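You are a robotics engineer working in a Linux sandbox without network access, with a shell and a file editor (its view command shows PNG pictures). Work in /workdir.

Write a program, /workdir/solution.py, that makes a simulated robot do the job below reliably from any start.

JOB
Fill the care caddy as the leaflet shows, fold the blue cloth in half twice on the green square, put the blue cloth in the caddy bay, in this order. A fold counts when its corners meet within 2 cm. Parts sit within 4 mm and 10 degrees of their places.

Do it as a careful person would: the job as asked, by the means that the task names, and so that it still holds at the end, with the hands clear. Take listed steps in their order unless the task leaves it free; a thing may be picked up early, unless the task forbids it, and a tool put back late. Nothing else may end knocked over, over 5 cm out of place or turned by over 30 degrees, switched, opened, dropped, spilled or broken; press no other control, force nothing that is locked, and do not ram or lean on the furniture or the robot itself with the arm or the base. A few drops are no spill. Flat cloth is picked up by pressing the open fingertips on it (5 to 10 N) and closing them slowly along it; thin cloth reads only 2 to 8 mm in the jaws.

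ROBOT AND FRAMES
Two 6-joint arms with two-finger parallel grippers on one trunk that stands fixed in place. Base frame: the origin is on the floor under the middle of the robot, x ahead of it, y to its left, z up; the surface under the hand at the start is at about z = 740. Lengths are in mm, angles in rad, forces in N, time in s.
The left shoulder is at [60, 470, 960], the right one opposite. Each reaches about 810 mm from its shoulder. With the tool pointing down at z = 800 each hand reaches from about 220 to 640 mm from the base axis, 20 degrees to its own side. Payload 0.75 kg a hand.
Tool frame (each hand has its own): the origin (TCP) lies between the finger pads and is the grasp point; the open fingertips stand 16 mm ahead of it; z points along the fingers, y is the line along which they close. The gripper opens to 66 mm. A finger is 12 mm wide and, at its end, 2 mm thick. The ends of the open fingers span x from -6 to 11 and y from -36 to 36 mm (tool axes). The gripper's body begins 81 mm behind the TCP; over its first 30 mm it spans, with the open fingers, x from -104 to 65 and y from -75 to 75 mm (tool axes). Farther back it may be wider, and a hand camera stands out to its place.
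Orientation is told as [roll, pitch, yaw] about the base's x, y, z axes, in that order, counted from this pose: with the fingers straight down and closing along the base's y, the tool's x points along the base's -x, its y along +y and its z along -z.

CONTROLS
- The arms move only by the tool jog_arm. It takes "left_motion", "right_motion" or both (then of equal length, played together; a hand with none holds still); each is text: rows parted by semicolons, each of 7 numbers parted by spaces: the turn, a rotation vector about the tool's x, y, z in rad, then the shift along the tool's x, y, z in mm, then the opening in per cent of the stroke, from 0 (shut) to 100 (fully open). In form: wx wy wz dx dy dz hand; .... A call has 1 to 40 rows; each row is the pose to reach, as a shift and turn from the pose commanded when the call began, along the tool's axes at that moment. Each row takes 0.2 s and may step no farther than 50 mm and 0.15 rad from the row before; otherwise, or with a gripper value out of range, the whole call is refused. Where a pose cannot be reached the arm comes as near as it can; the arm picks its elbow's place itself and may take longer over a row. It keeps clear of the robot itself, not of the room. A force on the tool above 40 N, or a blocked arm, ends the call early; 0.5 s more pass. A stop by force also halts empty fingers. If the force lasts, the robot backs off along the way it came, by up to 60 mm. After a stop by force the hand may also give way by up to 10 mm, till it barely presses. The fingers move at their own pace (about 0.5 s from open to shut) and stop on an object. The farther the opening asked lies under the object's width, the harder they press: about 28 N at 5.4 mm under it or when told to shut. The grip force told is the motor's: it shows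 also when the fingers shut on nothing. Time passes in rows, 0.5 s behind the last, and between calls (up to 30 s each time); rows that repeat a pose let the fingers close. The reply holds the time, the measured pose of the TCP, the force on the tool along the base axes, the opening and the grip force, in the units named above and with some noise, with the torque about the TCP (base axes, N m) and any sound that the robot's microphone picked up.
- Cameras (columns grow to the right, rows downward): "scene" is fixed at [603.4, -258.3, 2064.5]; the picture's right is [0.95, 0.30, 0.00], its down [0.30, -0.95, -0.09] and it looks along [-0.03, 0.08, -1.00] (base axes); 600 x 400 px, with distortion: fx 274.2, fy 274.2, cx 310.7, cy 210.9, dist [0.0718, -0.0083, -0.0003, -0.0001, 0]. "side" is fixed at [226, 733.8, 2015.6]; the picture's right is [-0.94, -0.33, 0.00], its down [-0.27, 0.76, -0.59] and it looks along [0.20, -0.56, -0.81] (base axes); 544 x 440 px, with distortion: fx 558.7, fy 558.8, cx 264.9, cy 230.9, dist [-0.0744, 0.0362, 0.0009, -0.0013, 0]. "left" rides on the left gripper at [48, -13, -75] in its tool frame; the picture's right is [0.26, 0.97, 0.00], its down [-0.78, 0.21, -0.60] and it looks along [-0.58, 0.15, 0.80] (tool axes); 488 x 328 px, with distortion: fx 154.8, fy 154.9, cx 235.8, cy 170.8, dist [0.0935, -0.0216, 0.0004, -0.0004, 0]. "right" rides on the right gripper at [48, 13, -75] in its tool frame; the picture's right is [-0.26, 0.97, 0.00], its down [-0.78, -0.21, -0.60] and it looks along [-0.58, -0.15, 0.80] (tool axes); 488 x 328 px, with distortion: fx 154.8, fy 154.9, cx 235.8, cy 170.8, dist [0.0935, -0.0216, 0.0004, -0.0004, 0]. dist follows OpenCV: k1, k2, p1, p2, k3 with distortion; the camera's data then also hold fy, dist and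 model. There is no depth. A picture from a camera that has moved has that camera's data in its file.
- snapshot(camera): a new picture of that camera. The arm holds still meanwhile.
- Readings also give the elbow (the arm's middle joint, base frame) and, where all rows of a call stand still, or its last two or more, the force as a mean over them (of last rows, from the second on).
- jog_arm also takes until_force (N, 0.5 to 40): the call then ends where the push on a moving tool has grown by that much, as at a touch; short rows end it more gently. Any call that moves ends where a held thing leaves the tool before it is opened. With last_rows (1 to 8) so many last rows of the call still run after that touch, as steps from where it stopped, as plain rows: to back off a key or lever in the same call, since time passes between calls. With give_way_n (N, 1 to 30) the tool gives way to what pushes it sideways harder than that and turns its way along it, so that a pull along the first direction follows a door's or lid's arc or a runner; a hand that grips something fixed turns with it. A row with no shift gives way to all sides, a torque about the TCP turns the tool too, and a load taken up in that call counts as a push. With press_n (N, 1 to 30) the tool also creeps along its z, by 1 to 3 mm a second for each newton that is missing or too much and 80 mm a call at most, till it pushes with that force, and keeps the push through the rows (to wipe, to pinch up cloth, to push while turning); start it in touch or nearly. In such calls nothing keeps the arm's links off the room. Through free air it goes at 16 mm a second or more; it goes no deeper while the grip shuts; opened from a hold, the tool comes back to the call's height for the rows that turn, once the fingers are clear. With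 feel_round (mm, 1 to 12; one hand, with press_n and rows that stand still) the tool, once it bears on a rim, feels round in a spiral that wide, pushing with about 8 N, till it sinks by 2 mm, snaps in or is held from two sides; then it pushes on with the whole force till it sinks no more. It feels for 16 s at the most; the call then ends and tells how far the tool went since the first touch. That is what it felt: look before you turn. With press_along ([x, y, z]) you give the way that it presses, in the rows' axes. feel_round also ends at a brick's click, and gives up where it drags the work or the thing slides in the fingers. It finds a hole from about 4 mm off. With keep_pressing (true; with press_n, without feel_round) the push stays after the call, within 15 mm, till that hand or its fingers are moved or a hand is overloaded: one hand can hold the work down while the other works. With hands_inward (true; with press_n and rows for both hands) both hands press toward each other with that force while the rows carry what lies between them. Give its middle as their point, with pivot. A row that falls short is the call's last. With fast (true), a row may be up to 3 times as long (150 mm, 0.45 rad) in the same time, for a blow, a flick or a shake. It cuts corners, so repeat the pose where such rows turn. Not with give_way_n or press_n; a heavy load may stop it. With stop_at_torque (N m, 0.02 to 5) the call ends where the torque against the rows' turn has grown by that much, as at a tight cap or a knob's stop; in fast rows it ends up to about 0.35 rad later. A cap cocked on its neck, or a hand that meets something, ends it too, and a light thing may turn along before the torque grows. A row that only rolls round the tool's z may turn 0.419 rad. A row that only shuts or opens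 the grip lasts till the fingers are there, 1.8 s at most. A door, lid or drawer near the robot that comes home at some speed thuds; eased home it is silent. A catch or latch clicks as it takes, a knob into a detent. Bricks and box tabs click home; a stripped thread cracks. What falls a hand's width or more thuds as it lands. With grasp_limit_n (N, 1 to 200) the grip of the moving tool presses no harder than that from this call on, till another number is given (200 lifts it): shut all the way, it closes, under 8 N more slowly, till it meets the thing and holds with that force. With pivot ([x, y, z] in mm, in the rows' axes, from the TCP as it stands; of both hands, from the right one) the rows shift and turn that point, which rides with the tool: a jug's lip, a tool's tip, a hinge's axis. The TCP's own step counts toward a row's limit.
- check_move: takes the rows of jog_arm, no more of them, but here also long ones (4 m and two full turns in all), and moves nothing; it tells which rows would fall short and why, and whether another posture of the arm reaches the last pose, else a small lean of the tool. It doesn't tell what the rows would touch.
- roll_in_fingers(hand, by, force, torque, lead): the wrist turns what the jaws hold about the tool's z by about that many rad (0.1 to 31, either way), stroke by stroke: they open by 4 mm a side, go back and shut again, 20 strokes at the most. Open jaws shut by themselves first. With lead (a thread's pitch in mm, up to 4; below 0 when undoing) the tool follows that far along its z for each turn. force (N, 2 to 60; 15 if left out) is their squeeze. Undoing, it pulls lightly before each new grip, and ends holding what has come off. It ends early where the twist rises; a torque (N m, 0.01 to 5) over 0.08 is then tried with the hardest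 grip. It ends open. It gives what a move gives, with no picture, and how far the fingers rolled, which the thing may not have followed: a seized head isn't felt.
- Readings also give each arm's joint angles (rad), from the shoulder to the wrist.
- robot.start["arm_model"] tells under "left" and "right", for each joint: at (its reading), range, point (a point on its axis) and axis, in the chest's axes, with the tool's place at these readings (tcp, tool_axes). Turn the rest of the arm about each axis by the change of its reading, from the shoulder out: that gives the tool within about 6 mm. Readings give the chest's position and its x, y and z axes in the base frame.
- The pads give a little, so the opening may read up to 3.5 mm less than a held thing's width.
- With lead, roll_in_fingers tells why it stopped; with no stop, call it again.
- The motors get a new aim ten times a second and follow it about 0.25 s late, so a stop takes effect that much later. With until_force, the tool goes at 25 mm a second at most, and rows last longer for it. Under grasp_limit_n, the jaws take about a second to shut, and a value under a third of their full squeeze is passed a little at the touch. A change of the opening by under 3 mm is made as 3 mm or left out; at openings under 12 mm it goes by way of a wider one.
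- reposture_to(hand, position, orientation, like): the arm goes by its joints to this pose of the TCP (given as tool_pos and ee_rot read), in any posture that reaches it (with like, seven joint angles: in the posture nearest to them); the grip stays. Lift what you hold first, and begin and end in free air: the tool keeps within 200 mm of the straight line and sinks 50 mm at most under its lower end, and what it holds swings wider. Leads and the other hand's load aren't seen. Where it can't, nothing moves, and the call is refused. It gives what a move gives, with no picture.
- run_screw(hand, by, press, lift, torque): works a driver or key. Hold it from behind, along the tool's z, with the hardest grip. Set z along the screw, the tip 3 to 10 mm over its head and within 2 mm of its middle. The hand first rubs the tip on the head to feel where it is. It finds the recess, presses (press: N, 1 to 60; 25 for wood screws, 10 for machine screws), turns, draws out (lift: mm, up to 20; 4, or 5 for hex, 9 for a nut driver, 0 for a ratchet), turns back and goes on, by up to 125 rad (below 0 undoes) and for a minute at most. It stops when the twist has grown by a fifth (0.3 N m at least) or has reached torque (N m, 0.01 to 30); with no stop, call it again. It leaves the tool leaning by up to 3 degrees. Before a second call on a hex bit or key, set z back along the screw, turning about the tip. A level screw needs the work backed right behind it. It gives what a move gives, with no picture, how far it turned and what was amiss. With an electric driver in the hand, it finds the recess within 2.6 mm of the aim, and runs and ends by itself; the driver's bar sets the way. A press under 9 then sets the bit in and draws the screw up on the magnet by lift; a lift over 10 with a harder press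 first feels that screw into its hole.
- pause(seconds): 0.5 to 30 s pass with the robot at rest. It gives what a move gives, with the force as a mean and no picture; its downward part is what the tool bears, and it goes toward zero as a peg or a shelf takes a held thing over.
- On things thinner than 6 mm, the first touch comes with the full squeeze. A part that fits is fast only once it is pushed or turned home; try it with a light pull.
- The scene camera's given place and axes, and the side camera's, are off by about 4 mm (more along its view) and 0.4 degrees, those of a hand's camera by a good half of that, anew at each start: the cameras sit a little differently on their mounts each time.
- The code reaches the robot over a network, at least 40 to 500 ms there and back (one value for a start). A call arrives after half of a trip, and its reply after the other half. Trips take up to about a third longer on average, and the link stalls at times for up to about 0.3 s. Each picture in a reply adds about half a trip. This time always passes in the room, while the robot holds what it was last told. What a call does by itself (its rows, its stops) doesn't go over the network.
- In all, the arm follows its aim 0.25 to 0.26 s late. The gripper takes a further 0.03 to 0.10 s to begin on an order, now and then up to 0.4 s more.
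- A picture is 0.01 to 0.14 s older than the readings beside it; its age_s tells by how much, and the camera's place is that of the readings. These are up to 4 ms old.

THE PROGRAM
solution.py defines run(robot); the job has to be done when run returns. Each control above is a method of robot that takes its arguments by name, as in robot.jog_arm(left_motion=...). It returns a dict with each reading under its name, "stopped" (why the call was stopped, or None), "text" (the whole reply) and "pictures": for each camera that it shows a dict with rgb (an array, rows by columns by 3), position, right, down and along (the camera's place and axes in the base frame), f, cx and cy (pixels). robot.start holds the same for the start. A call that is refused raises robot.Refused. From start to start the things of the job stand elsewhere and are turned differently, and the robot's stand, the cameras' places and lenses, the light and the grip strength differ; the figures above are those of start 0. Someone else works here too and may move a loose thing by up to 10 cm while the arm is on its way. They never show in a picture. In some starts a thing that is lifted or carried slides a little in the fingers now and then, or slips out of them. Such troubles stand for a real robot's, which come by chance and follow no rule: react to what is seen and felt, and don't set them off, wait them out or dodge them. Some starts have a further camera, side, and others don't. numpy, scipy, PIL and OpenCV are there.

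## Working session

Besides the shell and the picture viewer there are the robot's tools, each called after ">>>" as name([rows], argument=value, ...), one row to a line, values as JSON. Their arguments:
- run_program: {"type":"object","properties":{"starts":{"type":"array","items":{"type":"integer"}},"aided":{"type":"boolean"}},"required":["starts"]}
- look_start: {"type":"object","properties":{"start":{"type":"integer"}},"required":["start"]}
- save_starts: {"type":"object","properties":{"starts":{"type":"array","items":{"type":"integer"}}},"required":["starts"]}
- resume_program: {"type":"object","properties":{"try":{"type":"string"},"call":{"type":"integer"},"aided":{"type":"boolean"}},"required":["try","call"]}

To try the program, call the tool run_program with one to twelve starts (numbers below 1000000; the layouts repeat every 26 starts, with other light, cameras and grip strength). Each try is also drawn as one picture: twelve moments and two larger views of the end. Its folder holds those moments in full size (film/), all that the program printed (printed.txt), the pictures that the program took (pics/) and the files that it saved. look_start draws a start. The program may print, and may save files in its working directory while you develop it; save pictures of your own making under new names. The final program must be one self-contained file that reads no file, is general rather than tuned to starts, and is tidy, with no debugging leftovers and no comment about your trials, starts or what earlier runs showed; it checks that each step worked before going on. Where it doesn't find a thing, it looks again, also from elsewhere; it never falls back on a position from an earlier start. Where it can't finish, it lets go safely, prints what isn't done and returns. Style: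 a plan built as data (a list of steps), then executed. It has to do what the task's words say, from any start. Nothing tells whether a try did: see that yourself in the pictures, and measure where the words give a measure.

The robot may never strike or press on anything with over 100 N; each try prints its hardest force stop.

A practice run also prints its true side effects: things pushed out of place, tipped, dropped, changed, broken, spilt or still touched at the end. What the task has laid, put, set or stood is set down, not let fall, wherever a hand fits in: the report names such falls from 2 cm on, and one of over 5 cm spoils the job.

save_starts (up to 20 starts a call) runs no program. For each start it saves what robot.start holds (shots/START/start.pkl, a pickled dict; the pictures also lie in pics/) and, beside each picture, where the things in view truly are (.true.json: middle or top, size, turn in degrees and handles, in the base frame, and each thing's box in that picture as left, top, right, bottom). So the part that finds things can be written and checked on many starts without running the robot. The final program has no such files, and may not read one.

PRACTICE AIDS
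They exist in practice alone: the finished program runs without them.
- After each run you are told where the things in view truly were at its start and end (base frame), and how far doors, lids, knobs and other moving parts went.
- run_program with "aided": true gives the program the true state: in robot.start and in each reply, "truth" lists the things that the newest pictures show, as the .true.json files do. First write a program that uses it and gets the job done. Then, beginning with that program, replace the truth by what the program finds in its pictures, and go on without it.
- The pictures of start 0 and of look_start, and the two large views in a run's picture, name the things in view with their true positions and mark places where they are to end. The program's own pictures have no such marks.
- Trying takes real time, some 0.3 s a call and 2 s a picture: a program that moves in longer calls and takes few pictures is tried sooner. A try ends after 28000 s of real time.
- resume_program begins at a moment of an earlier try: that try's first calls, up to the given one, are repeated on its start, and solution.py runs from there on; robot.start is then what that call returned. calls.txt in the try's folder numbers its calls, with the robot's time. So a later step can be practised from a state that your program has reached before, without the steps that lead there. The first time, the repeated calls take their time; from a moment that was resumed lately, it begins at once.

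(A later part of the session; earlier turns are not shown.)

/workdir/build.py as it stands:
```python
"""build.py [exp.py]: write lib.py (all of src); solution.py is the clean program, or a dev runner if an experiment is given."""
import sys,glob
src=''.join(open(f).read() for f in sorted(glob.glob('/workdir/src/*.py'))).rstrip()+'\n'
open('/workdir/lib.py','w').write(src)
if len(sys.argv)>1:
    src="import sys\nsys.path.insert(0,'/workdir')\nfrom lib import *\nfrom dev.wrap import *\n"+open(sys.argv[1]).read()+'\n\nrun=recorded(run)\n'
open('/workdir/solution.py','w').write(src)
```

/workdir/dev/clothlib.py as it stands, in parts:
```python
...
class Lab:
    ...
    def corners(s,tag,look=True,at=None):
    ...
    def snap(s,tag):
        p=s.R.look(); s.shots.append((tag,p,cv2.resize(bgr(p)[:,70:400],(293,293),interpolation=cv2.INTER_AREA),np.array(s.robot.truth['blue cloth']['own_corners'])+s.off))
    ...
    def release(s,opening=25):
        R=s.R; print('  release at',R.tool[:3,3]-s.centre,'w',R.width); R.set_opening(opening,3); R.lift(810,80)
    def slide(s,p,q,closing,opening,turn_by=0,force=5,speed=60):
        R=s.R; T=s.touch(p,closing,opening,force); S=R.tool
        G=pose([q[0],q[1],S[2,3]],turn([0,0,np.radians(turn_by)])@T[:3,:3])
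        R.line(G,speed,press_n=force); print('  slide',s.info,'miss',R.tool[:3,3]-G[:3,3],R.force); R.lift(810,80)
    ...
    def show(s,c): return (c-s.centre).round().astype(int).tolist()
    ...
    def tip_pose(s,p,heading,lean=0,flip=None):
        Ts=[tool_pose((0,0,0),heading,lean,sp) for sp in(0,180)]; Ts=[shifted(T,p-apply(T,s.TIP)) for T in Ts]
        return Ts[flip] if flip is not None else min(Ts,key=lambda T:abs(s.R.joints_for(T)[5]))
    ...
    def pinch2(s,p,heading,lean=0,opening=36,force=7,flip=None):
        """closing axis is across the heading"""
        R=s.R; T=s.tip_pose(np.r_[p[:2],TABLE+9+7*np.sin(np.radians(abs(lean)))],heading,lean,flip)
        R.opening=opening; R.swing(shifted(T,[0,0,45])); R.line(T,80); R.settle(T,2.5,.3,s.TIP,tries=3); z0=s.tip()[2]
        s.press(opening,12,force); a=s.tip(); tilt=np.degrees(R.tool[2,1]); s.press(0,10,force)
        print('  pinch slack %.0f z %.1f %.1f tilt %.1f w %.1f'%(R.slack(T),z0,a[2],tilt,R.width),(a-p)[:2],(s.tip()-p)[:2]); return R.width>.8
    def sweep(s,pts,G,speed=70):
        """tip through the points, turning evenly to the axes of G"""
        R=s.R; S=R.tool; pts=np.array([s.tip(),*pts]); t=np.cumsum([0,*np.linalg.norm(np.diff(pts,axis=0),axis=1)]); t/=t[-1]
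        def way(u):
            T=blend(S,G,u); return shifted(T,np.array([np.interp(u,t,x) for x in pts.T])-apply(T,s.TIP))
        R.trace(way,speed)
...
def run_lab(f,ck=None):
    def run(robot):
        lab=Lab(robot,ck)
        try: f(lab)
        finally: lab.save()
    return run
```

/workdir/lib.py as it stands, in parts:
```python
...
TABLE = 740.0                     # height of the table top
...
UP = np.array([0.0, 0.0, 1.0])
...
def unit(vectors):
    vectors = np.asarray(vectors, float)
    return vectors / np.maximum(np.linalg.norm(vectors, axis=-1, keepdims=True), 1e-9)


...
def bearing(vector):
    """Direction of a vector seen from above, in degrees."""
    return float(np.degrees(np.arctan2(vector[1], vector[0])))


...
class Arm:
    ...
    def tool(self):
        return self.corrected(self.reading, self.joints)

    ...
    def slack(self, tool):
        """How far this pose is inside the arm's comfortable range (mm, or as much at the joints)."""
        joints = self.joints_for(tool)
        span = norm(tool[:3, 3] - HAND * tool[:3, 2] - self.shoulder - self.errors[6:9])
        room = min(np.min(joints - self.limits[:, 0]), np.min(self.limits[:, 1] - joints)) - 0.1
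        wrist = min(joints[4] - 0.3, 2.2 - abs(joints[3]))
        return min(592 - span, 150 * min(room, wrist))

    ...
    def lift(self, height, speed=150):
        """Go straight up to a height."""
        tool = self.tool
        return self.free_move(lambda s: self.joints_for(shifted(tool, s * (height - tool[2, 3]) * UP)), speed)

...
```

```bash
cd /workdir && cat src/00_head.py src/10_geometry.py src/20_arm.py src/25_gripper.py
```

```text
"""Fill the care caddy, fold the blue cloth twice on the green square and lay it in the caddy's bay.

Lengths are in mm and poses are 4 x 4 matrices in the base frame, unless a name says otherwise.
"""
import itertools
from dataclasses import dataclass, field

import cv2
import numpy as np
from scipy import ndimage
from scipy.optimize import least_squares
from scipy.spatial.transform import Rotation

TABLE = 740.0                     # height of the table top
DECK = TABLE + 20                 # height of the caddy's top face
FLOOR = TABLE + 4                 # height of the floor of its bay and pockets
UP = np.array([0.0, 0.0, 1.0])


class Trouble(Exception):
    """A step did not work out."""


# ---------------------------------------------------------------- geometry

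def turn(vector):
    return cv2.Rodrigues(np.asarray(vector, float))[0]


def turn_vector(matrix):
    return Rotation.from_matrix(matrix[:3, :3]).as_rotvec()


def pose(point=(0, 0, 0), axes=None):
    result = np.eye(4)
    result[:3, 3] = point
    if axes is not None:
        result[:3, :3] = axes
    return result


def flat_pose(x, y, yaw, z=TABLE):
    return pose([x, y, z], turn([0, 0, yaw]))


def inverse(frame):
    return pose(-frame[:3, :3].T @ frame[:3, 3], frame[:3, :3].T)


def apply(frame, points):
    return np.asarray(points, float) @ frame[:3, :3].T + frame[:3, 3]


def shifted(frame, shift):
    return pose(frame[:3, 3] + shift, frame[:3, :3])


def blend(first, second, share):
    axes = turn(share * turn_vector(second[:3, :3] @ first[:3, :3].T)) @ first[:3, :3]
    return pose(first[:3, 3] + share * (second[:3, 3] - first[:3, 3]), axes)


def unit(vectors):
    vectors = np.asarray(vectors, float)
    return vectors / np.maximum(np.linalg.norm(vectors, axis=-1, keepdims=True), 1e-9)


def norm(vector):
    return float(np.linalg.norm(vector))


def bearing(vector):
    """Direction of a vector seen from above, in degrees."""
    return float(np.degrees(np.arctan2(vector[1], vector[0])))


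def level(degrees):
    """The horizontal unit vector with that bearing."""
    return np.array([np.cos(np.radians(degrees)), np.sin(np.radians(degrees)), 0.0])


def circle(count):
    angles = np.arange(count) * 2 * np.pi / count
    return np.c_[np.cos(angles), np.sin(angles), np.zeros(count)]


FINGERS_DOWN = np.diag([-1.0, 1.0, -1.0])


def tool_pose(point, heading, tilt=0.0, spin=0.0):
    """Fingers down, then leaning by tilt towards the heading and spun about themselves (degrees)."""
    axes = Rotation.from_euler("ZYZ", [heading, -tilt, spin], degrees=True).as_matrix()
    return pose(point, axes @ FINGERS_DOWN)


# ---------------------------------------------------------------- arms

UPPER_ARM, FOREARM, HAND = 305.85, 300.0, 199.7
UPPER_ARM_RISE = 1.3748           # elevation of the upper arm at joint reading zero
STROKE = 66.0                     # opening of the gripper
JOINTS = [0, 1, 3, 4, 5, 6]       # the robot lists a seventh joint that does not move
SAG = np.radians([0.0, -0.22, -0.17, 0.0, 0.0, 0.0])        # how far a joint's aim has to lead it,
FRICTION = np.radians([0.17, 0.55, 0.3, 0.3, 0.2, 0.28])    # for its load and in the way it moves
AGILITY = np.radians([0.3, 0.07, 0.14, 0.8, 0.8, 0.8])      # how much of a fine correction each joint takes on
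MAX_ROWS = 40


class Arm:
    """One arm: its kinematics, the errors of its readings, and its motions in true coordinates."""

    def __init__(self, robot, name):
        self.robot, self.name = robot, name
        self.sign = 1 if name == "right" else -1
        model = robot.start["arm_model"][name]
        self.shoulder = np.round(robot.start["chest position"], -1) + model["point"][1]
        self.limits = np.array(model["range"])[JOINTS]
        self.errors = np.zeros(15)      # joint offsets, shift of the base, shift and turn of the camera
        self.opening = STROKE
        self.white = white_of(robot.start["pictures"][name]["rgb"])
        self.take_readings(robot.start)
        self.command, self.doubt = self.reading, 0.2
        self.mount = inverse(self.reading) @ camera_pose(robot.start["pictures"][name])

    def take_readings(self, reply):
        axes = Rotation.from_euler("xyz", reply[f"{self.name}_ee_rot"]).as_matrix() @ FINGERS_DOWN
        self.reading = pose(reply[f"{self.name}_tool_pos"], axes)
        self.joints = np.array(reply[f"{self.name}_joint angles"])[JOINTS]
        self.width = reply[f"{self.name}_gripper_width"]
        self.force = np.array(reply[f"{self.name}_contact_force"])
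        self.reply = reply

    def forward(self, joints):
        """The pose of the tool of a faultless arm at these joint angles."""
        sign = self.sign
        axes = turn([0, 0, sign * joints[0]])
        wrist = self.shoulder + axes @ turn([0, joints[1] - UPPER_ARM_RISE, 0])[:, 0] * UPPER_ARM
        axes = axes @ turn([0, joints[1] + joints[2] - np.pi / 2, 0])
        wrist = wrist + axes[:, 0] * FOREARM
        axes = axes @ turn([sign * joints[3], 0, 0]) @ turn([0, joints[4] + np.pi / 2, 0])
        axes = axes @ turn([0, 0, sign * joints[5]])
        return pose(wrist + axes[:, 2] * HAND, axes)

    def backward(self, tool):
        """The joint angles of a faultless arm for this pose, stretched out if it is too far."""
        wrist = tool[:3, 3] - HAND * tool[:3, 2] - self.shoulder
        heading = np.arctan2(wrist[1], wrist[0])
        span = np.clip(norm(wrist), 60, UPPER_ARM + FOREARM - 1)
        rise = np.arctan2(wrist[2], np.hypot(wrist[0], wrist[1]))
        upper = rise + np.arccos((UPPER_ARM ** 2 + span ** 2 - FOREARM ** 2) / (2 * UPPER_ARM * span))
        fore = rise - np.arccos((FOREARM ** 2 + span ** 2 - UPPER_ARM ** 2) / (2 * FOREARM * span))
        axes = turn([0, 0, heading]) @ turn([0, -fore, 0])
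        along, side, above = axes.T @ tool[:3, 2]
        roll, pitch = np.arctan2(side, -above), np.arccos(np.clip(along, -1, 1))
        rest = (axes @ turn([roll, 0, 0]) @ turn([0, pitch + np.pi / 2, 0])).T @ tool[:3, 0]
        shoulder = UPPER_ARM_RISE - upper
        return np.array([self.sign * heading, shoulder, np.pi / 2 - shoulder - fore,
                         self.sign * roll, pitch, self.sign * np.arctan2(rest[1], rest[0])])

    def true_pose(self, joints, errors=None):
        errors = self.errors if errors is None else errors
        return shifted(self.forward(joints + errors[:6]), errors[6:9])

    def corrected(self, reading, joints, errors=None):
        """Where the tool truly is when it is read at this pose."""
        return self.true_pose(joints, errors) @ inverse(self.forward(joints)) @ reading

    def true_mount(self, errors=None):
        errors = self.errors if errors is None else errors
        return pose(self.mount[:3, 3] + errors[9:12], turn(errors[12:15]) @ self.mount[:3, :3])

    def joints_for(self, tool):
        """The joint readings at which the tool truly has this pose."""
        return self.backward(shifted(tool, -self.errors[6:9])) - self.errors[:6]

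    @property
    def tool(self):
        return self.corrected(self.reading, self.joints)

    def heading_to(self, point):
        return bearing(np.asarray(point)[:2] - self.shoulder[:2])

    def slack(self, tool):
        """How far this pose is inside the arm's comfortable range (mm, or as much at the joints)."""
        joints = self.joints_for(tool)
        span = norm(tool[:3, 3] - HAND * tool[:3, 2] - self.shoulder - self.errors[6:9])
        room = min(np.min(joints - self.limits[:, 0]), np.min(self.limits[:, 1] - joints)) - 0.1
        wrist = min(joints[4] - 0.3, 2.2 - abs(joints[3]))
        return min(592 - span, 150 * min(room, wrist))

    def jog(self, path, openings=None, **options):
        """Send the arm through these joint readings, one for each row."""
        openings = [self.opening] * len(path) if openings is None else list(openings)
        for first in range(0, len(path), MAX_ROWS):
            rows, back = [], inverse(self.command)
            for joints, opening in zip(path[first:first + MAX_ROWS], openings[first:]):
                goal = self.forward(joints)
                step = back @ goal
                rows.append(" ".join(f"{v:.4f}" for v in
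                                     (*turn_vector(step), *step[:3, 3], 100 * opening / STROKE)))
            self.take_readings(self.robot.jog_arm(**{f"{self.name}_motion": ";".join(rows)}, **options))
            self.opening = opening
            # Rows count from the robot's own aim, which it moves untold when it halts or presses.
            halted = self.reply["stopped"] or "out of reach" in self.reply["text"]
            self.command = self.reading if halted else goal
            if "press_n" in options and not halted:
                sunk = self.reading[2, 3] - 1.8 * options["press_n"] - goal[2, 3]
                along = goal[:3, :3] @ options.get("press_along", UP)
                self.command = shifted(goal, along * sunk / along[2])
            self.doubt = 1.0 if halted or "press_n" in options else self.doubt
            if halted:
                return False
        return True

    def aim(self):
        return self.backward(self.command)

    def free_move(self, way, speed):
        """A move through free air; how far it ends from its goal tells where the robot's aim has got to."""
        arrived = self.follow(way, speed)
        if arrived:
            miss = self.reading @ inverse(self.forward(way(1)))
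            self.command = blend(self.command, miss @ self.command, self.doubt)
            self.doubt = max(self.doubt / (1 + self.doubt), 0.2)
        return arrived

    def follow(self, way, speed, keep_lead=False, **options):
        """Move along way(0..1), which gives joint readings, easing in and out."""
        shares = np.linspace(0, 1, 41)
        samples = [self.forward(way(s)) for s in shares]
        times = np.cumsum([0] + [max(norm(b[:3, 3] - a[:3, 3]) / min(speed * 0.2, 44),
                                     norm(turn_vector(b @ inverse(a))) / 0.125, 1e-6)
                                 for a, b in zip(samples, samples[1:])])
        count = int(np.ceil(times[-1])) + 3
        pace = np.minimum(np.minimum(np.arange(1, count + 1), np.arange(count, 0, -1)) / 2.5, 1)
        first_lead, path = self.aim() - way(0), []
        for row, s in enumerate(np.interp(np.cumsum(pace) / pace.sum(), times / times[-1], shares)):
            moving = np.clip((way(s) - way(max(s - 0.1, 0))) / np.radians(0.1), -1, 1)
            taken_up = 0 if keep_lead else min((row + 1) / 4, 1)
            path.append(way(s) + (1 - taken_up) * first_lead + taken_up * (SAG + moving * FRICTION))
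        return self.jog(path, **options)

    def arc(self, tool):
        """The shortest way of the joints to a pose, lifted where it would dip under its two ends."""
        start, goal, heights = self.joints, self.joints_for(tool), (self.tool[2, 3], tool[2, 3])

        def way(s):
            between = self.true_pose(start + s * (goal - start))
            return self.joints_for(shifted(between, UP * max(np.interp(s, (0, 1), heights) - between[2, 3], 0)))
        return way

    def swing(self, tool, speed=220):
        return self.free_move(self.arc(tool), speed)

    def lift(self, height, speed=150):
        """Go straight up to a height."""
        tool = self.tool
        return self.free_move(lambda s: self.joints_for(shifted(tool, s * (height - tool[2, 3]) * UP)), speed)

    def trace(self, way, speed=150, **options):
        """Move the tool through the poses way(0..1), beginning where it is."""
        return self.follow(lambda s: self.joints_for(way(s)), speed, **options)

    def line(self, tool, speed=150, **options):
        start = self.tool
        return self.trace(lambda s: blend(start, tool, s), speed, **options)

    def creep(self, shift, speed=30, **options):
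        """Go on by a short straight step with the joints loaded as they are."""
        return self.line(shifted(self.tool, shift), speed, keep_lead=True, **options)

    def settle(self, tool, across=0.7, lean=3.0, point=(0, 0, 0), tries=6):
        """Work off what friction leaves between a point of the tool and its place at that pose, seen from above.

        across (mm) and lean (degrees) say what may be left; the wrist, which sticks least, does the most.
        """
        allowed = np.r_[across, across, np.radians([lean, lean, 2.0])]

        def miss_of(at):
            return np.r_[(apply(tool, point) - apply(at, point))[:2], turn_vector(tool @ inverse(at))] / allowed

        for _ in range(tries):
            miss = miss_of(self.tool)
            if max(norm(miss[:2]), norm(miss[2:4]), abs(miss[4])) < 1:
                return True
            here = miss_of(self.true_pose(self.joints))
            slopes = np.array([here - miss_of(self.true_pose(self.joints + 1e-3 * step))
                               for step in np.diag(AGILITY)]).T / 1e-3
            change = AGILITY * (slopes.T @ np.linalg.solve(slopes @ slopes.T + 0.1 * np.eye(5), miss))
            change *= min(1, np.radians(3) / np.abs(change).max())
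            way = np.sign(change) * (np.abs(change) > np.radians(0.07))
            lead = self.aim() - self.joints
            self.jog([self.aim() + 0.85 * change + way * np.clip(0.6 * FRICTION - way * (lead - SAG), 0, 1.5 * FRICTION)])
        return False

    def set_opening(self, opening, rows=1, **options):
        openings = np.linspace(self.opening, opening, rows + 1)[1:]
        return self.jog([self.aim()] * rows, openings, **options)

    def look(self):
        return Picture(self.robot.snapshot(camera=self.name)["pictures"][self.name], self)


# ---------------------------------------------------------------- the gripper's shape and what it must keep off

FINGERTIP = 16.0
FINGER_SECTIONS = np.array([      # in the tool frame: z, least x, greatest x, inner face, outer face
    (FINGERTIP, -5, 9, 0, 3), (-28, -18, 23, 2, 15), (-40, -23, 29, 3, 25), (-56, -25, 29, 4, 26),
    (-60, -19, 22, 4, 25), (-81, -19, 22, 4, 23)], float)


def finger_corners(width, side):
    """The four corners of each cross-section of one finger."""
    return np.array([[(x, side * (width / 2 + y), z) for x in (low, high) for y in (inner, outer)]
                     for z, low, high, inner, outer in FINGER_SECTIONS])


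def finger_mask(picture):
    """Where the fingers hide the room from their hand's camera."""
    mask = np.zeros(picture.size, np.uint8)
    for side in (-1, 1):
        sections = picture.pixels(apply(picture.tool, finger_corners(picture.width, side)))
        for pair in zip(sections, sections[1:]):
            cv2.fillConvexPoly(mask, cv2.convexHull(np.vstack(pair).round().astype(np.int32)), 255)
    return cv2.dilate(mask, np.ones((5, 5), np.uint8))


def box_points(*ranges, spacing=16):
    axes = [np.linspace(low, high, int((high - low) / spacing) + 2) for low, high in ranges]
    points = np.stack(np.meshgrid(*axes), -1).reshape(-1, 3)
    return points[np.any((points == points.min(0)) | (points == points.max(0)), 1)]


HAND_POINTS = np.vstack([box_points((-25, 27), (-75, 75), (-102, -81)),                 # rail
                         box_points((-40, 25), (-30, 30), (-200, -102), spacing=30),    # motor and wrist
                         box_points((40, 65), (-24, 24), (-95, -70)),                   # camera
                         box_points((-108, -55), (-22, 22), (-140, -95), spacing=22)])  # bracket


def finger_points(width):
    """Points on the outer faces and the edges of both fingers."""
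    points = []
    for side in (-1, 1):
        corners = finger_corners(width, side)
        corners = np.concatenate([corners, corners[:, 1::2].mean(1, keepdims=True)], 1)
        for first, second in zip(corners, corners[1:]):
            points += list(np.linspace(first, second, int((first[0, 2] - second[0, 2]) / 8) + 1, endpoint=False))
    return np.vstack(points)


@dataclass
class Block:
    """A box to keep off, or with round set an upright cylinder in its frame."""
    frame: np.ndarray
    half: tuple
    round: bool = False

    def distance(self, points):
        local = np.abs(apply(inverse(self.frame), points))
        if self.round:
            local = np.stack([np.hypot(local[..., 0], local[..., 1]), local[..., 2]], -1)
        beyond = local - self.half
        return np.linalg.norm(np.maximum(beyond, 0), axis=-1) + np.minimum(beyond.max(-1), 0)


def clearance(points, blocks):
    return min(float(block.distance(points).min()) for block in blocks)


ROBOT_BLOCKS = [Block(pose([0, 0, 600]), (195, 700, 250)),
                *(Block(pose([60, y, 900]), (125, 130), round=True) for y in (470, -470))]
```

```bash
cd /workdir && cat src/30_picture.py src/40_calibration.py
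```

```text
# ---------------------------------------------------------------- pictures

def camera_pose(data):
    u, _, vt = np.linalg.svd(np.array([data["right"], data["down"], data["along"]], float).T)
    return pose(data["position"], u @ vt)


def white_of(rgb):
    """How a camera renders the light grey of the table, judged from the pale things in one picture."""
    pixels = rgb.reshape(-1, 3)[::5].astype(np.float32)
    bright, dim = pixels.max(1), pixels.min(1)
    pale = (bright - dim < 0.25 * bright) & (bright < 253)
    if pale.sum() < 200:
        return np.full(3, max(np.percentile(bright, 90), 60), np.float32)
    cast = np.median(pixels[pale & (dim >= np.percentile(dim[pale], 75))], 0)
    return np.float32(cast / cast.mean() * max(np.percentile(dim, 94), 120))


class Picture:
    """A picture with its camera, scaled to make the table white; one from a hand follows its arm's calibration."""

    def __init__(self, data, arm=None):
        self.focal = np.array([data["f"], data.get("fy", data["f"])], float)
        self.centre = np.array([data["cx"], data["cy"]], float) - 0.5
        self.dist = np.array(data.get("dist", np.zeros(5)), float)
        self.camera = camera_pose(data)
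        self.arm = arm
        self.raw = data["rgb"]
        self.size = self.raw.shape[:2]
        if arm:
            self.reading, self.joints, self.width = self.camera @ inverse(arm.mount), arm.joints, arm.width
            self.update()
        else:
            self.hidden, self.rgb = np.zeros(self.size, np.uint8), self.raw / white_of(self.raw)

    def update(self):
        self.tool = self.arm.corrected(self.reading, self.joints)
        self.camera = self.tool @ self.arm.true_mount()
        self.hidden, self.rgb = finger_mask(self), self.raw / self.arm.white

    @property
    def eye(self):
        return self.camera[:3, 3]

    def pixels(self, points, camera=None):
        local = apply(inverse(self.camera if camera is None else camera), points)
        flat = local[..., :2] / np.maximum(local[..., 2:], 1e-3)
        x, y = flat[..., 0], flat[..., 1]
        k1, k2, p1, p2, k3 = self.dist
        r2 = np.minimum(x * x + y * y, 3.6)
        gain = 1 + r2 * (k1 + r2 * (k2 + r2 * k3))
        bent = np.stack([x * gain + 2 * p1 * x * y + p2 * (r2 + 2 * x * x),
                         y * gain + p1 * (r2 + 2 * y * y) + 2 * p2 * x * y], -1)
        return np.clip(bent * self.focal + self.centre, -5000, 5000)

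    def rays(self, pixels):
        flat = (np.asarray(pixels, float).reshape(-1, 2) - self.centre) / self.focal
        flat = cv2.undistortPointsIter(flat[:, None], np.eye(3), self.dist, None, None, (3, 30, 1e-9))[:, 0]
        return unit(np.c_[flat, np.ones(len(flat))] @ self.camera[:3, :3].T)

    def on_plane(self, pixels, z):
        rays = self.rays(pixels)
        return self.eye + rays * (z - self.eye[2]) / np.minimum(rays[:, 2:], -1e-3)

    def sample(self, layer, pixels, outside=0.0):
        flat = pixels.reshape(-1, 2).astype(np.float32)
        count = len(flat)
        flat = np.resize(flat, (count // 1024 + 1, 1024, 2))
        values = cv2.remap(layer, flat, None, cv2.INTER_LINEAR, borderValue=(outside,) * 4)
        return values.reshape(-1, *layer.shape[2:])[:count].reshape(pixels.shape[:-1] + layer.shape[2:])

    def shows(self, pixels):
        return self.sample(self.hidden, pixels, 255) == 0

    def find_edges(self, edges, reach):
        """Look across each expected edge for the place where its colour signal falls off."""
        at = self.pixels(edges.points)
        along = self.pixels(edges.points + 0.1 * edges.tangents) - at
        across = unit(np.c_[-along[:, 1], along[:, 0]])
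        across *= np.sign(np.sum(across * (self.pixels(edges.points + 0.1 * edges.normals) - at), 1))[:, None]
        steps = np.arange(-reach - 1.5, reach + 1.51, 0.25)
        probes = at[:, None] + across[:, None] * steps[:, None]
        signal = np.einsum("nsc,nc->ns", self.sample(self.rgb, probes), edges.colours[:, :3])
        signal = np.maximum(signal + edges.colours[:, 3:], -0.03)
        fall = ndimage.gaussian_filter1d(signal[:, :-8] - signal[:, 8:], 1.5, axis=1)
        steps, rows = steps[4:-4], np.arange(len(at))
        peaks = np.zeros(fall.shape, bool)
        peaks[:, 1:-1] = (fall[:, 1:-1] >= fall[:, :-2]) & (fall[:, 1:-1] > fall[:, 2:])
        best = np.argmax(fall * peaks * np.exp(-0.5 * (steps / reach) ** 2), 1).clip(1, len(steps) - 2)
        before, peak, after = (fall[rows, best + k] for k in (-1, 0, 1))
        offset = steps[best] + 0.25 * np.clip(0.5 * (before - after) / np.minimum(before - 2 * peak + after, -1e-6), -1, 1)
        visible = self.shows(probes[:, ::3]).all(1)
        return EdgeHits(at + across * offset[:, None], across, visible, visible & peaks[rows, best] & (peak > 0.035))


@dataclass
class Edges:
    """Points on expected edges; each one's colour signal is higher behind its normal than ahead of it."""
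    points: np.ndarray
    tangents: np.ndarray
    normals: np.ndarray
    colours: np.ndarray

    @staticmethod
    def of(points, tangents, normals, colour):
        shape = np.shape(points)
        return Edges(*(np.broadcast_to(np.asarray(a, float), shape) for a in (points, tangents, normals)),
                     np.tile(SIGNALS[colour], (shape[0], 1)))

    @staticmethod
    def join(parts):
        return Edges(*(np.vstack(arrays) for arrays in zip(*(vars(part).values() for part in parts))))

    def moved(self, frame):
        axes = frame[:3, :3].T
        return Edges(apply(frame, self.points), self.tangents @ axes, self.normals @ axes, self.colours)

    def only(self, chosen):
        return Edges(*(array[chosen] for array in vars(self).values()))


@dataclass
class EdgeHits:
    pixels: np.ndarray
    across: np.ndarray
    visible: np.ndarray
    found: np.ndarray

    def misses(self, pixels):
        return np.sum((pixels - self.pixels) * self.across, 1)[self.found]


SIGNALS = {                       # weights of red, green, blue and one that make a colour stand out from the table
    "red": (1.0, -0.6, -0.4, 0), "yellow": (0.5, 0.5, -1.0, 0), "purple": (0.6, -1.1, 0.5, 0),
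    "orange": (1.0, 0.0, -1.0, 0), "green": (-1.0, 1.3, -0.3, 0), "blue": (-0.6, -0.4, 1.0, 0),
    "dark": (-0.33, -0.34, -0.33, 1), "light": (0.33, 0.34, 0.33, 0),
}


def signal_of(rgb, colour):
    return rgb @ np.float32(SIGNALS[colour][:3]) + SIGNALS[colour][3]


def rim(centre, radius, colour, count=24):
    around = circle(count)
    return Edges.of(np.asarray(centre) + radius * around, np.cross(UP, around), around, colour)


def rectangle(half_x, half_y, colour, spacing):
    sides = []
    for normal, depth, half in (((1, 0, 0), half_x, half_y), ((-1, 0, 0), half_x, half_y),
                                ((0, 1, 0), half_y, half_x), ((0, -1, 0), half_y, half_x)):
        tangent = np.cross(UP, normal)
        places = np.arange(-half + spacing / 2, half, spacing)[:, None]
        sides.append(Edges.of(depth * np.array(normal) + places * tangent, tangent, normal, colour))
    return Edges.join(sides)


# ---------------------------------------------------------------- caddy, green square and calibration

CADDY_HALF = (95.0, 150.0)        # in the caddy's frame the bay lies towards -y, the pockets towards +y
HOLES = {"tub": (45.0, 117.8, 23.5), "bottle": (-45.0, 117.8, 17.25),           # x, y, radius
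         "red": (60.0, 61.2, 11.25), "yellow": (0.0, 61.2, 11.25), "purple": (-60.0, 61.2, 11.25)}
RING_COLOURS = ("red", "yellow", "purple")
RING_RADIUS = 16.0
BAY_CENTRE, BAY_HALF = np.array([0.0, -55.0, 0.0]), 90.0
SQUARE_HALF = 300.0
SQUARE_EDGES = rectangle(SQUARE_HALF, SQUARE_HALF, "green", 15)


def caddy_edges(caddy, eye, holes=HOLES):
    """The caddy's edges in its own frame, without those whose near wall would blur them."""
    parts = []
    for name, (x, y, radius) in ((name, HOLES[name]) for name in holes):
        if name in RING_COLOURS:
            hole = rim((x, y, 0), radius, name)
            parts += [rim((x, y, 0), RING_RADIUS, name),
                      Edges(hole.points, hole.tangents, -hole.normals, hole.colours)]
        else:
            parts.append(rim((x, y, 0), radius, "dark", 32))
    outline = rectangle(*CADDY_HALF, "dark", 10)
    facing = np.sum((apply(inverse(caddy), eye) - outline.points) * outline.normals, 1) > 0
    return Edges.join(parts + [outline.only(~facing)])


def leaflet_block(caddy):
    """The room behind the caddy, where the leaflet leans."""
    foot = caddy @ pose([CADDY_HALF[0] + 20, -100, TABLE - DECK], turn([0, np.radians(27), 0]))
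    return Block(foot @ pose([100, 0, 150]), (100, 380, 150))


def table_grid(x_range, y_range, step, z):
    x, y = np.meshgrid(np.arange(*x_range, step), np.arange(*y_range, step), indexing="ij")
    return np.stack([x, y, np.full(x.shape, z)], -1)


def find_caddy(picture):
    """The caddy's pose from its three coloured rings, with a score, as this picture alone shows it."""
    step = 2.0
    grid = table_grid((200, 900), (-300, 550), step, DECK)
    pixels = picture.pixels(grid)
    rgb = picture.sample(picture.rgb, pixels) * picture.shows(pixels)[..., None]
    distance = np.hypot(*np.mgrid[-12:13, -12:13]) * step
    on, inside, outside = (np.float32(m / m.sum()) for m in
                           (abs(distance - 13.6) < 2.6, distance < 7, abs(distance - 22) < 2.5))
    dark = np.clip((0.85 - cv2.filter2D(rgb.min(2), -1, outside)) * 4, 0, 1)
    peaks = {}
    for colour in RING_COLOURS:
        signal = signal_of(rgb, colour).clip(0)
        ring, core, surround = (cv2.filter2D(signal, -1, kernel) for kernel in (on, inside, outside))
        score = (ring - np.maximum(core, surround)) * dark
        found = np.argwhere((score == ndimage.maximum_filter(score, 9)) & (score > 0.015))
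        peaks[colour] = sorted(((score[i, j], *grid[i, j]) for i, j in found), reverse=True)[:6]
    best = 0.0, None
    for triple in itertools.product(*peaks.values()):
        scores, (red, yellow, purple) = np.array(triple)[:, 0], np.array(triple)[:, 1:]
        score = np.prod(scores) ** (1 / 3)
        if 95 < norm(red - purple) < 150 and norm(yellow - (red + purple) / 2) < 6 and score > best[0]:
            yaw = np.radians(bearing(red - purple))
            centre = yellow - turn([0, 0, yaw]) @ [*HOLES["yellow"][:2], 0]
            best = score, (flat_pose(*centre[:2], yaw, DECK), picture.pixels(np.array([red, yellow, purple])))
    return best


def find_square(pictures):
    """The green square's pose: where a square of its size covers most green and is rimmed by least."""
    step = 5.0
    grid = table_grid((0, 1200), (-1300, 200), step, TABLE)
    green = np.zeros(grid.shape[:2], np.float32)
    for picture in pictures:
        pixels = picture.pixels(grid)
        rgb = picture.sample(picture.rgb, pixels)
        seen = picture.shows(pixels) & (rgb.max(2) > 0.3) & (signal_of(rgb, "blue") < 0.15)
        green += np.where(signal_of(rgb, "green") > 0.18 * rgb.max(2), 1, -1) * seen
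    offsets = np.stack(np.mgrid[-88:89, -88:89], -1) * step
    best = 0.0, None
    for yaw in np.radians(np.arange(-44, 45, 2)):
        kernel = np.float32(np.abs(offsets @ turn([0, 0, yaw])[:2, :2]).max(2) < SQUARE_HALF)
        score = cv2.filter2D(green, -1, kernel / kernel.sum(), borderType=cv2.BORDER_CONSTANT)
        if score.max() > best[0]:
            best = score.max(), flat_pose(*grid.reshape(-1, 3)[score.argmax(), :2], yaw)
    return best[1] if best[0] > 0.4 else None


ERROR_SCALE = np.r_[np.radians([2, 1, 1, 5, 3, 3]), 5, 5, 1.0, 2.5, 2.5, 2.5, np.radians([0.25] * 3)]


class Calibration:
    """Finds the errors of both arms' readings together with the places of the caddy and the square."""

    def __init__(self, arms, caddy, square):
        self.arms, self.guesses = arms, (caddy, square)
        self.pictures, self.rings = [], []
        self.values = np.zeros(15 * len(arms) + 6)

    def unpack(self, values):
        errors = {arm: values[15 * k:15 * k + 15] * ERROR_SCALE for k, arm in enumerate(self.arms)}
        marks = [guess @ flat_pose(15 * x, 15 * y, 0.04 * yaw, 0)
                 for guess, (x, y, yaw) in zip(self.guesses, values[-6:].reshape(2, 3))]
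        return errors, marks

    def add(self, picture):
        """Take in a picture; its rings, where they show, give the first rough correction."""
        self.pictures.append(picture)
        score, found = find_caddy(picture)
        if score > 0.06 and norm(found[0][:3, 3] - self.guesses[0][:3, 3]) < 120:
            centres = [[*HOLES[colour][:2], 0] for colour in RING_COLOURS]
            self.rings.append((picture, 0, centres, lambda at: 3 * (at - found[1]).ravel()))
            self.solve(self.rings, 3.0)

    def refine(self, reaches=(30, 20, 14, 10, 7, 5, 3.5, 2.5, 1.5)):
        """Fit the edges from coarse to fine; returns for each arm the share of visible edge points that fit."""
        for reach in reaches:
            terms, fitting = [], {arm: [] for arm in self.arms}
            for picture in self.pictures:
                caddy, square = self.unpack(self.values)[1]
                marks = [(1, square, SQUARE_EDGES)]
                if reach < 15:
                    marks.append((0, caddy, caddy_edges(caddy, picture.eye, HOLES if reach < 6 else ())))
                for index, mark, edges in marks:
                    edges = edges.only(np.linalg.norm(apply(mark, edges.points) - picture.eye, axis=1) < 650)
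                    if len(edges.points):
                        hits = picture.find_edges(edges.moved(mark), reach)
                        terms.append((picture, index, edges.points, hits.misses))
                        good = np.sum(np.abs(hits.misses(picture.pixels(apply(mark, edges.points)))) < 0.8)
                        fitting[picture.arm].append((good, hits.visible.sum()))
            self.solve(terms + self.rings * (reach > 3), reach / 4, rounds=2)
        return {arm: good / max(visible, 1) for arm in self.arms for good, visible in [np.sum(fitting[arm], 0)]}

    def balance(self):
        """Take each camera's white from the table beside the caddy."""
        points = apply(self.caddy, table_grid((-220, -110), (-120, 150), 8, TABLE - DECK).reshape(-1, 3))
        for arm in self.arms:
            seen = np.vstack([p.sample(p.raw, p.pixels(points))[p.shows(p.pixels(points))]
                              for p in self.pictures if p.arm is arm]).astype(np.float32)
            if len(seen) > 200:
                arm.white = np.median(seen[seen.min(1) >= np.percentile(seen.min(1), 50)], 0)
        for picture in self.pictures:
            picture.update()

    def solve(self, terms, tolerance, rounds=3):
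        def misses(values):
            errors, marks = self.unpack(values)
            cameras = {p: p.arm.corrected(p.reading, p.joints, errors[p.arm]) @ p.arm.true_mount(errors[p.arm])
                       for p in {term[0] for term in terms}}
            return np.concatenate([measure(picture.pixels(apply(marks[index], points), cameras[picture]))
                                   for picture, index, points, measure in terms])

        for _ in range(rounds):
            miss = misses(self.values)
            slopes = np.array([misses(self.values + 1e-3 * step) - miss for step in np.eye(len(self.values))]).T / 1e-3
            weights = 1 / (1 + (miss / (tolerance + np.median(np.abs(miss)))) ** 2) / max(tolerance, 1) ** 2
            normal = slopes.T @ (weights[:, None] * slopes) + np.eye(len(self.values))
            self.values = self.values - np.linalg.solve(normal, slopes.T @ (weights * miss) + self.values)
        errors, (self.caddy, self.square) = self.unpack(self.values)
        for arm in self.arms:
            arm.errors = errors[arm]
        for picture in self.pictures:
            picture.update()


TRAVEL = TABLE + 170              # at this height of the tool everything on the table is passed over


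def viewpoints(arm, target, count, blocks):
    """Poses, as unlike as can be, from which the hand's camera looks down on the target past the fingers."""
    options = []
    for swing, tilt, spin, gaze, height in itertools.product(
            (-25, 0, 25), (-20, -5, 10, 25, 40), range(-120, 121, 30), (5, 28), (TRAVEL, TRAVEL + 70)):
        tool = tool_pose((0, 0, 0), arm.heading_to(target) + swing, tilt, spin)
        sight = tool[:3, :3] @ turn([0, -np.radians(gaze), 0])[:, 2]
        eye = apply(tool, arm.mount[:3, 3])
        tool = shifted(tool, target - (target[2] - height - eye[2]) / min(sight[2], -0.01) * sight - eye)
        joints = arm.joints_for(tool)
        if (sight[2] < -0.6 and tool[0, 3] > 290 and arm.slack(tool) > 5 and abs(joints[3]) < 1.25
                and clearance(apply(tool, np.vstack([HAND_POINTS, [0, 0, FINGERTIP]])), blocks) > 45):
            options.append((joints * [4, 2, 2, 2, 1.5, 1], tool))
    chosen = sorted(options, key=lambda option: abs(option[0][3]) + abs(option[0][5]))[:1]
    while 0 < len(chosen) < min(count, len(options)):
        chosen.append(max(options, key=lambda option: min(norm(option[0] - c[0]) for c in chosen)))
    return [tool for _, tool in sorted(chosen, key=lambda option: option[0][5])]


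def park(arm):
    """Lift the hand and take it aside, out of the other's way."""
    rise(arm)
    heading = 0 if arm.name == "left" else -25
    arm.swing(tool_pose(arm.shoulder + 290 * level(heading) + [0, 0, 40], heading))


def rise(arm, height=TRAVEL):
    if arm.tool[2, 3] < height - 15:
        arm.lift(height)


def calibrate(robot, left, right):
    """Look at the caddy and the square from many sides until the arms' errors are known."""
    pictures = [Picture(data, {"left": left, "right": right}.get(name))
                for name, data in robot.start["pictures"].items()]
    park(right)
    caddy = square = None
    for y in (200, 50, 350, -50, None):
        score, found = max(map(find_caddy, pictures), key=lambda result: result[0])
        caddy = found[0] if score > 0.08 else None
        square = find_square(pictures)
        if y is None or (caddy is not None and square is not None):
            break
        left.swing(tool_pose([380, y, TRAVEL + 70], -20))
        pictures += [left.look(), right.look(), Picture(robot.snapshot(camera="scene")["pictures"]["scene"])]
    if caddy is None or square is None:
        raise Trouble("the caddy or the green square is not to be seen")
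    calibration = Calibration((left, right), caddy, square)
    holes = apply(caddy, [0, 80, 0])
    corners = sorted(apply(square, [(x, y, 0) for x in (-260, 260) for y in (-260, 260)]),
                     key=lambda corner: corner[0])[:2]
    for arm, targets in ((left, [(holes, 7)]), (right, [(apply(caddy, [0, 20, 0]), 4)] + [(corner, 3) for corner in corners])):
        for target, count in targets:
            for tool in viewpoints(arm, target, count, ROBOT_BLOCKS + [leaflet_block(caddy)]):
                arm.swing(tool)
                calibration.add(arm.look())
        park(arm)
    calibration.balance()
    shares = calibration.refine()
    print(f"calibrated on {len(calibration.pictures)} pictures;",
          ", ".join(f"{share:.0%} of the {arm.name} camera's edges fit" for arm, share in shares.items()))
    calibration.rings = []
    return calibration
```

View /workdir/start0/pics/000_scene.png

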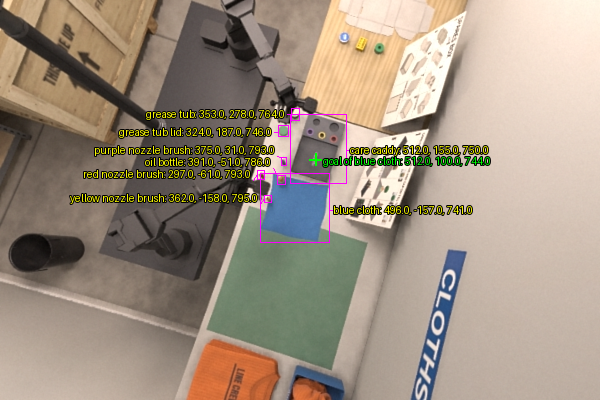

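```bash
cd /workdir && python - <<'E'
import json,pickle
t=json.load(open('shots/24/pics/000_scene.true.json')) if __import__('os').path.exists('shots/24/pics/000_scene.true.json') else None
import glob
print(glob.glob('shots/24/*'),glob.glob('shots/24/pics/*')[:12])
f=glob.glob('shots/24/**/*scene*.true.json',recursive=True)[0]
t=json.load(open(f))
L=t if isinstance(t,list) else t.get('things',t)
for x in L:
    if 'cloth' in x['name'] or 'square' in x['name']: print(x)
E
cat > exp/cloth7.py <<'E'
from dev.clothlib import *
def main(s):
    R=s.R; s.cols=5
    for t in range(3):
        c=s.now()
        A,B,D,C=c[3],c[0],c[2],c[1]      # far-left corner A, moving edge A-B, fold towards -y
        e=unit((B-A)*[1,1,0]); d=unit((D-A)*[1,1,0])
        if s.pinch2(A+28*e+12*d,bearing(d),0,42): break
        s.release(42)
    flip=int(R.tool[:3,0]@d>0); s.snap('pinched'); c=s.shots[-1][3]; print(s.show(c))
    m=c.mean(0); q=m+60*d+20*e; q[2]=TABLE+10
    G=s.tip_pose(q,bearing(d)-40,-30,flip); print('slack',R.slack(G))
    s.sweep([(s.tip()+q)/2+UP*100,q],G); s.snap('carried'); print((s.tip()-s.centre),s.show(s.shots[-1][3]))
    s.release(); c=s.corners('dog ear'); s.ck('dog ear')
    print(s.robot.truth['blue cloth'])
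    for f in(1,3,6):
        inw=unit((A-m)*[1,1,0]); p=c[3]+40*inw
        s.slide(p,p-20*inw,bearing(inw)+90,0,force=f,speed=25); c=s.corners(f'slide {f}')
    s.pinch2(c[3]+40*inw,bearing(inw),0,42); s.snap('top pinch'); R.lift(R.tool[2,3]+45,50); s.snap('lifted'); print(R.width,s.show(s.shots[-1][3]))
run=run_lab(main,'/workdir/runs/008_start24/ck_0047.pkl')
E
python build.py exp/cloth7.py
```

```text
['shots/24/start.pkl', 'shots/24/pics'] ['shots/24/pics/000_scene.png', 'shots/24/pics/000_left.json', 'shots/24/pics/000_left.png', 'shots/24/pics/000_side.true.json', 'shots/24/pics/000_scene.json', 'shots/24/pics/000_scene.true.json', 'shots/24/pics/000_right.true.json', 'shots/24/pics/000_right.png', 'shots/24/pics/000_left.true.json', 'shots/24/pics/000_side.json', 'shots/24/pics/000_right.json', 'shots/24/pics/000_side.png']
{'name': 'blue cloth', 'centre': [506.0, -219.0, 741.0], 'corners': [[357.0, -76.0, 741.0], [363.0, -357.0, 741.0], [646.0, -356.0, 741.0], [641.0, -76.0, 743.0]], 'top_z': 747.0, 'own_corners': [[357.0, -76.0, 741.0], [363.0, -357.0, 741.0], [646.0, -356.0, 741.0], [641.0, -76.0, 743.0]], 'lies_open': 1.0, 'box': [287, 198, 388, 299]}
{'name': 'green square', 'top': [577.0, -565.0, 740.0], 'size': [600.0, 600.0], 'yaw': 90.0}
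```

>>> resume_program(try="008_start24", call=47, aided=true)

```text
start 24: the program ran to its end; ended at 233 s after 47 calls; force stops 0; side effects: none; picture: runs/018_start24/film.png
truly, at the start (base frame, mm): grease tub middle [373.0, 199.0, 764.0], turned 75.0 degrees; oil bottle middle [365.0, 24.0, 785.0], turned -178.0 degrees; red nozzle brush middle [331.0, -69.0, 793.0], turned -57.0 degrees; yellow nozzle brush middle [345.0, -159.0, 793.0], turned -97.0 degrees; purple nozzle brush middle [284.0, -88.0, 793.0], turned -58.0 degrees; grease tub lid middle [318.0, 100.0, 746.0], turned 104.0 degrees; oil bottle cap middle [329.0, -208.0, 749.0], turned 140.0 degrees; blue cloth middle [506.0, -219.0, 741.0], its own corners [[357.0, -76.0, 741.0], [363.0, -357.0, 741.0], [646.0, -356.0, 741.0], [641.0, -76.0, 743.0]], 100% lying open; green square top [577.0, -565.0, 740.0], turned 90.0 degrees; caddy bay top [512.0, 50.0, 744.0], turned 90.0 degrees; care caddy middle [512.0, 105.0, 750.0], turned -90.0 degrees; caddy leaflet middle [747.0, 32.0, 873.0], turned -91.0 degrees
truly, at the end (base frame, mm): grease tub middle [373.0, 199.0, 764.0], turned 75.0 degrees; oil bottle middle [365.0, 24.0, 785.0], turned -178.0 degrees; red nozzle brush middle [331.0, -69.0, 793.0], turned -57.0 degrees; yellow nozzle brush middle [345.0, -159.0, 793.0], turned -97.0 degrees; purple nozzle brush middle [284.0, -88.0, 793.0], turned -58.0 degrees; grease tub lid middle [318.0, 100.0, 746.0], turned 104.0 degrees; oil bottle cap middle [328.0, -212.0, 749.0], turned -88.0 degrees; blue cloth middle [424.0, -508.0, 743.0], its own corners [[353.0, -313.0, 748.0], [289.0, -585.0, 741.0], [569.0, -627.0, 741.0], [375.0, -590.0, 743.0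]], 64% lying open; green square top [577.0, -565.0, 740.0], turned 90.0 degrees; caddy bay top [512.0, 50.0, 744.0], turned 90.0 degrees; fuse carton middle [562.0, 663.0, 750.0], turned -96.0 degrees; white spares box right front ear middle [480.0, 770.0, 741.0], turned to -0.0 degrees (shut 90.0, open 0.0); care caddy middle [512.0, 105.0, 750.0], turned -90.0 degrees; filter cartridge middle [652.0, 668.0, 750.0], turned -90.0 degrees
truly, parts that move: white spares box right front ear turns from 90 (shut) to 0 (open) degrees: -0 at the start, -0 to -0 on the way, -0 at the end
  pinch slack 48 z 746.7 741.7 tilt -0.0 w 2.1 [1.3 0.5] [3.6 2.3]
[[-109, 168, 1], [-130, -113, 1], [153, -133, 1], [136, 146, 1]]
slack 38.968217969525796
[ -7.3 -43.4  17. ] [[-117, 158, 13], [-131, -113, 1], [152, -134, 1], [6, -34, 6]]
  release at [-11.4 -48.1  31.9] w 2.1
dog ear [[-112, 163, 12], [-131, -113, 1], [152, -134, 1], [16, -29, 7]] top 767.0 open 0.64
== checkpoint 61 dog ear
{'name': 'blue cloth', 'centre': [433.0, -491.0, 743.0], 'corners': [[307.0, -583.0, 741.0], [590.0, -604.0, 741.0], [588.0, -538.0, 752.0], [326.0, -307.0, 752.0]], 'top_z': 767.0, 'own_corners': [[326.0, -307.0, 752.0], [307.0, -583.0, 741.0], [590.0, -604.0, 741.0], [454.0, -499.0, 747.0]], 'lies_open': 0.64}
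  slide z 765.8 759.2 tilt 0.3 miss [ 5.   2.7 -1.4] [10.9  0.9  0.3]
slide 1 [[-111, 161, 11], [-143, -115, 1], [139, -147, 1], [7, -37, 7]] top 766.0 open 0.64
  slide z 767.0 757.8 tilt -0.0 miss [ 9.3  6.4 -0.3] [10.3  1.9  4.7]
slide 3 [[-111, 157, 11], [-150, -117, 1], [131, -156, 1], [1, -43, 7]] top 766.0 open 0.65
  slide z 765.5 757.4 tilt 0.0 miss [11.   7.2 -0. ] [ 7.5  2.6 12.8]
slide 6 [[-110, 154, 11], [-156, -119, 1], [124, -165, 1], [-3, -49, 6]] top 766.0 open 0.65
  pinch slack 63 z 748.8 741.7 tilt -0.1 w 0.0 [2.3 0.3] [ 2.4 -0.1]
0.0 [[-85, 157, 8], [-149, -115, 1], [131, -157, 1], [-63, -120, 3]]
calls 47 wall 108 cpu 1
```

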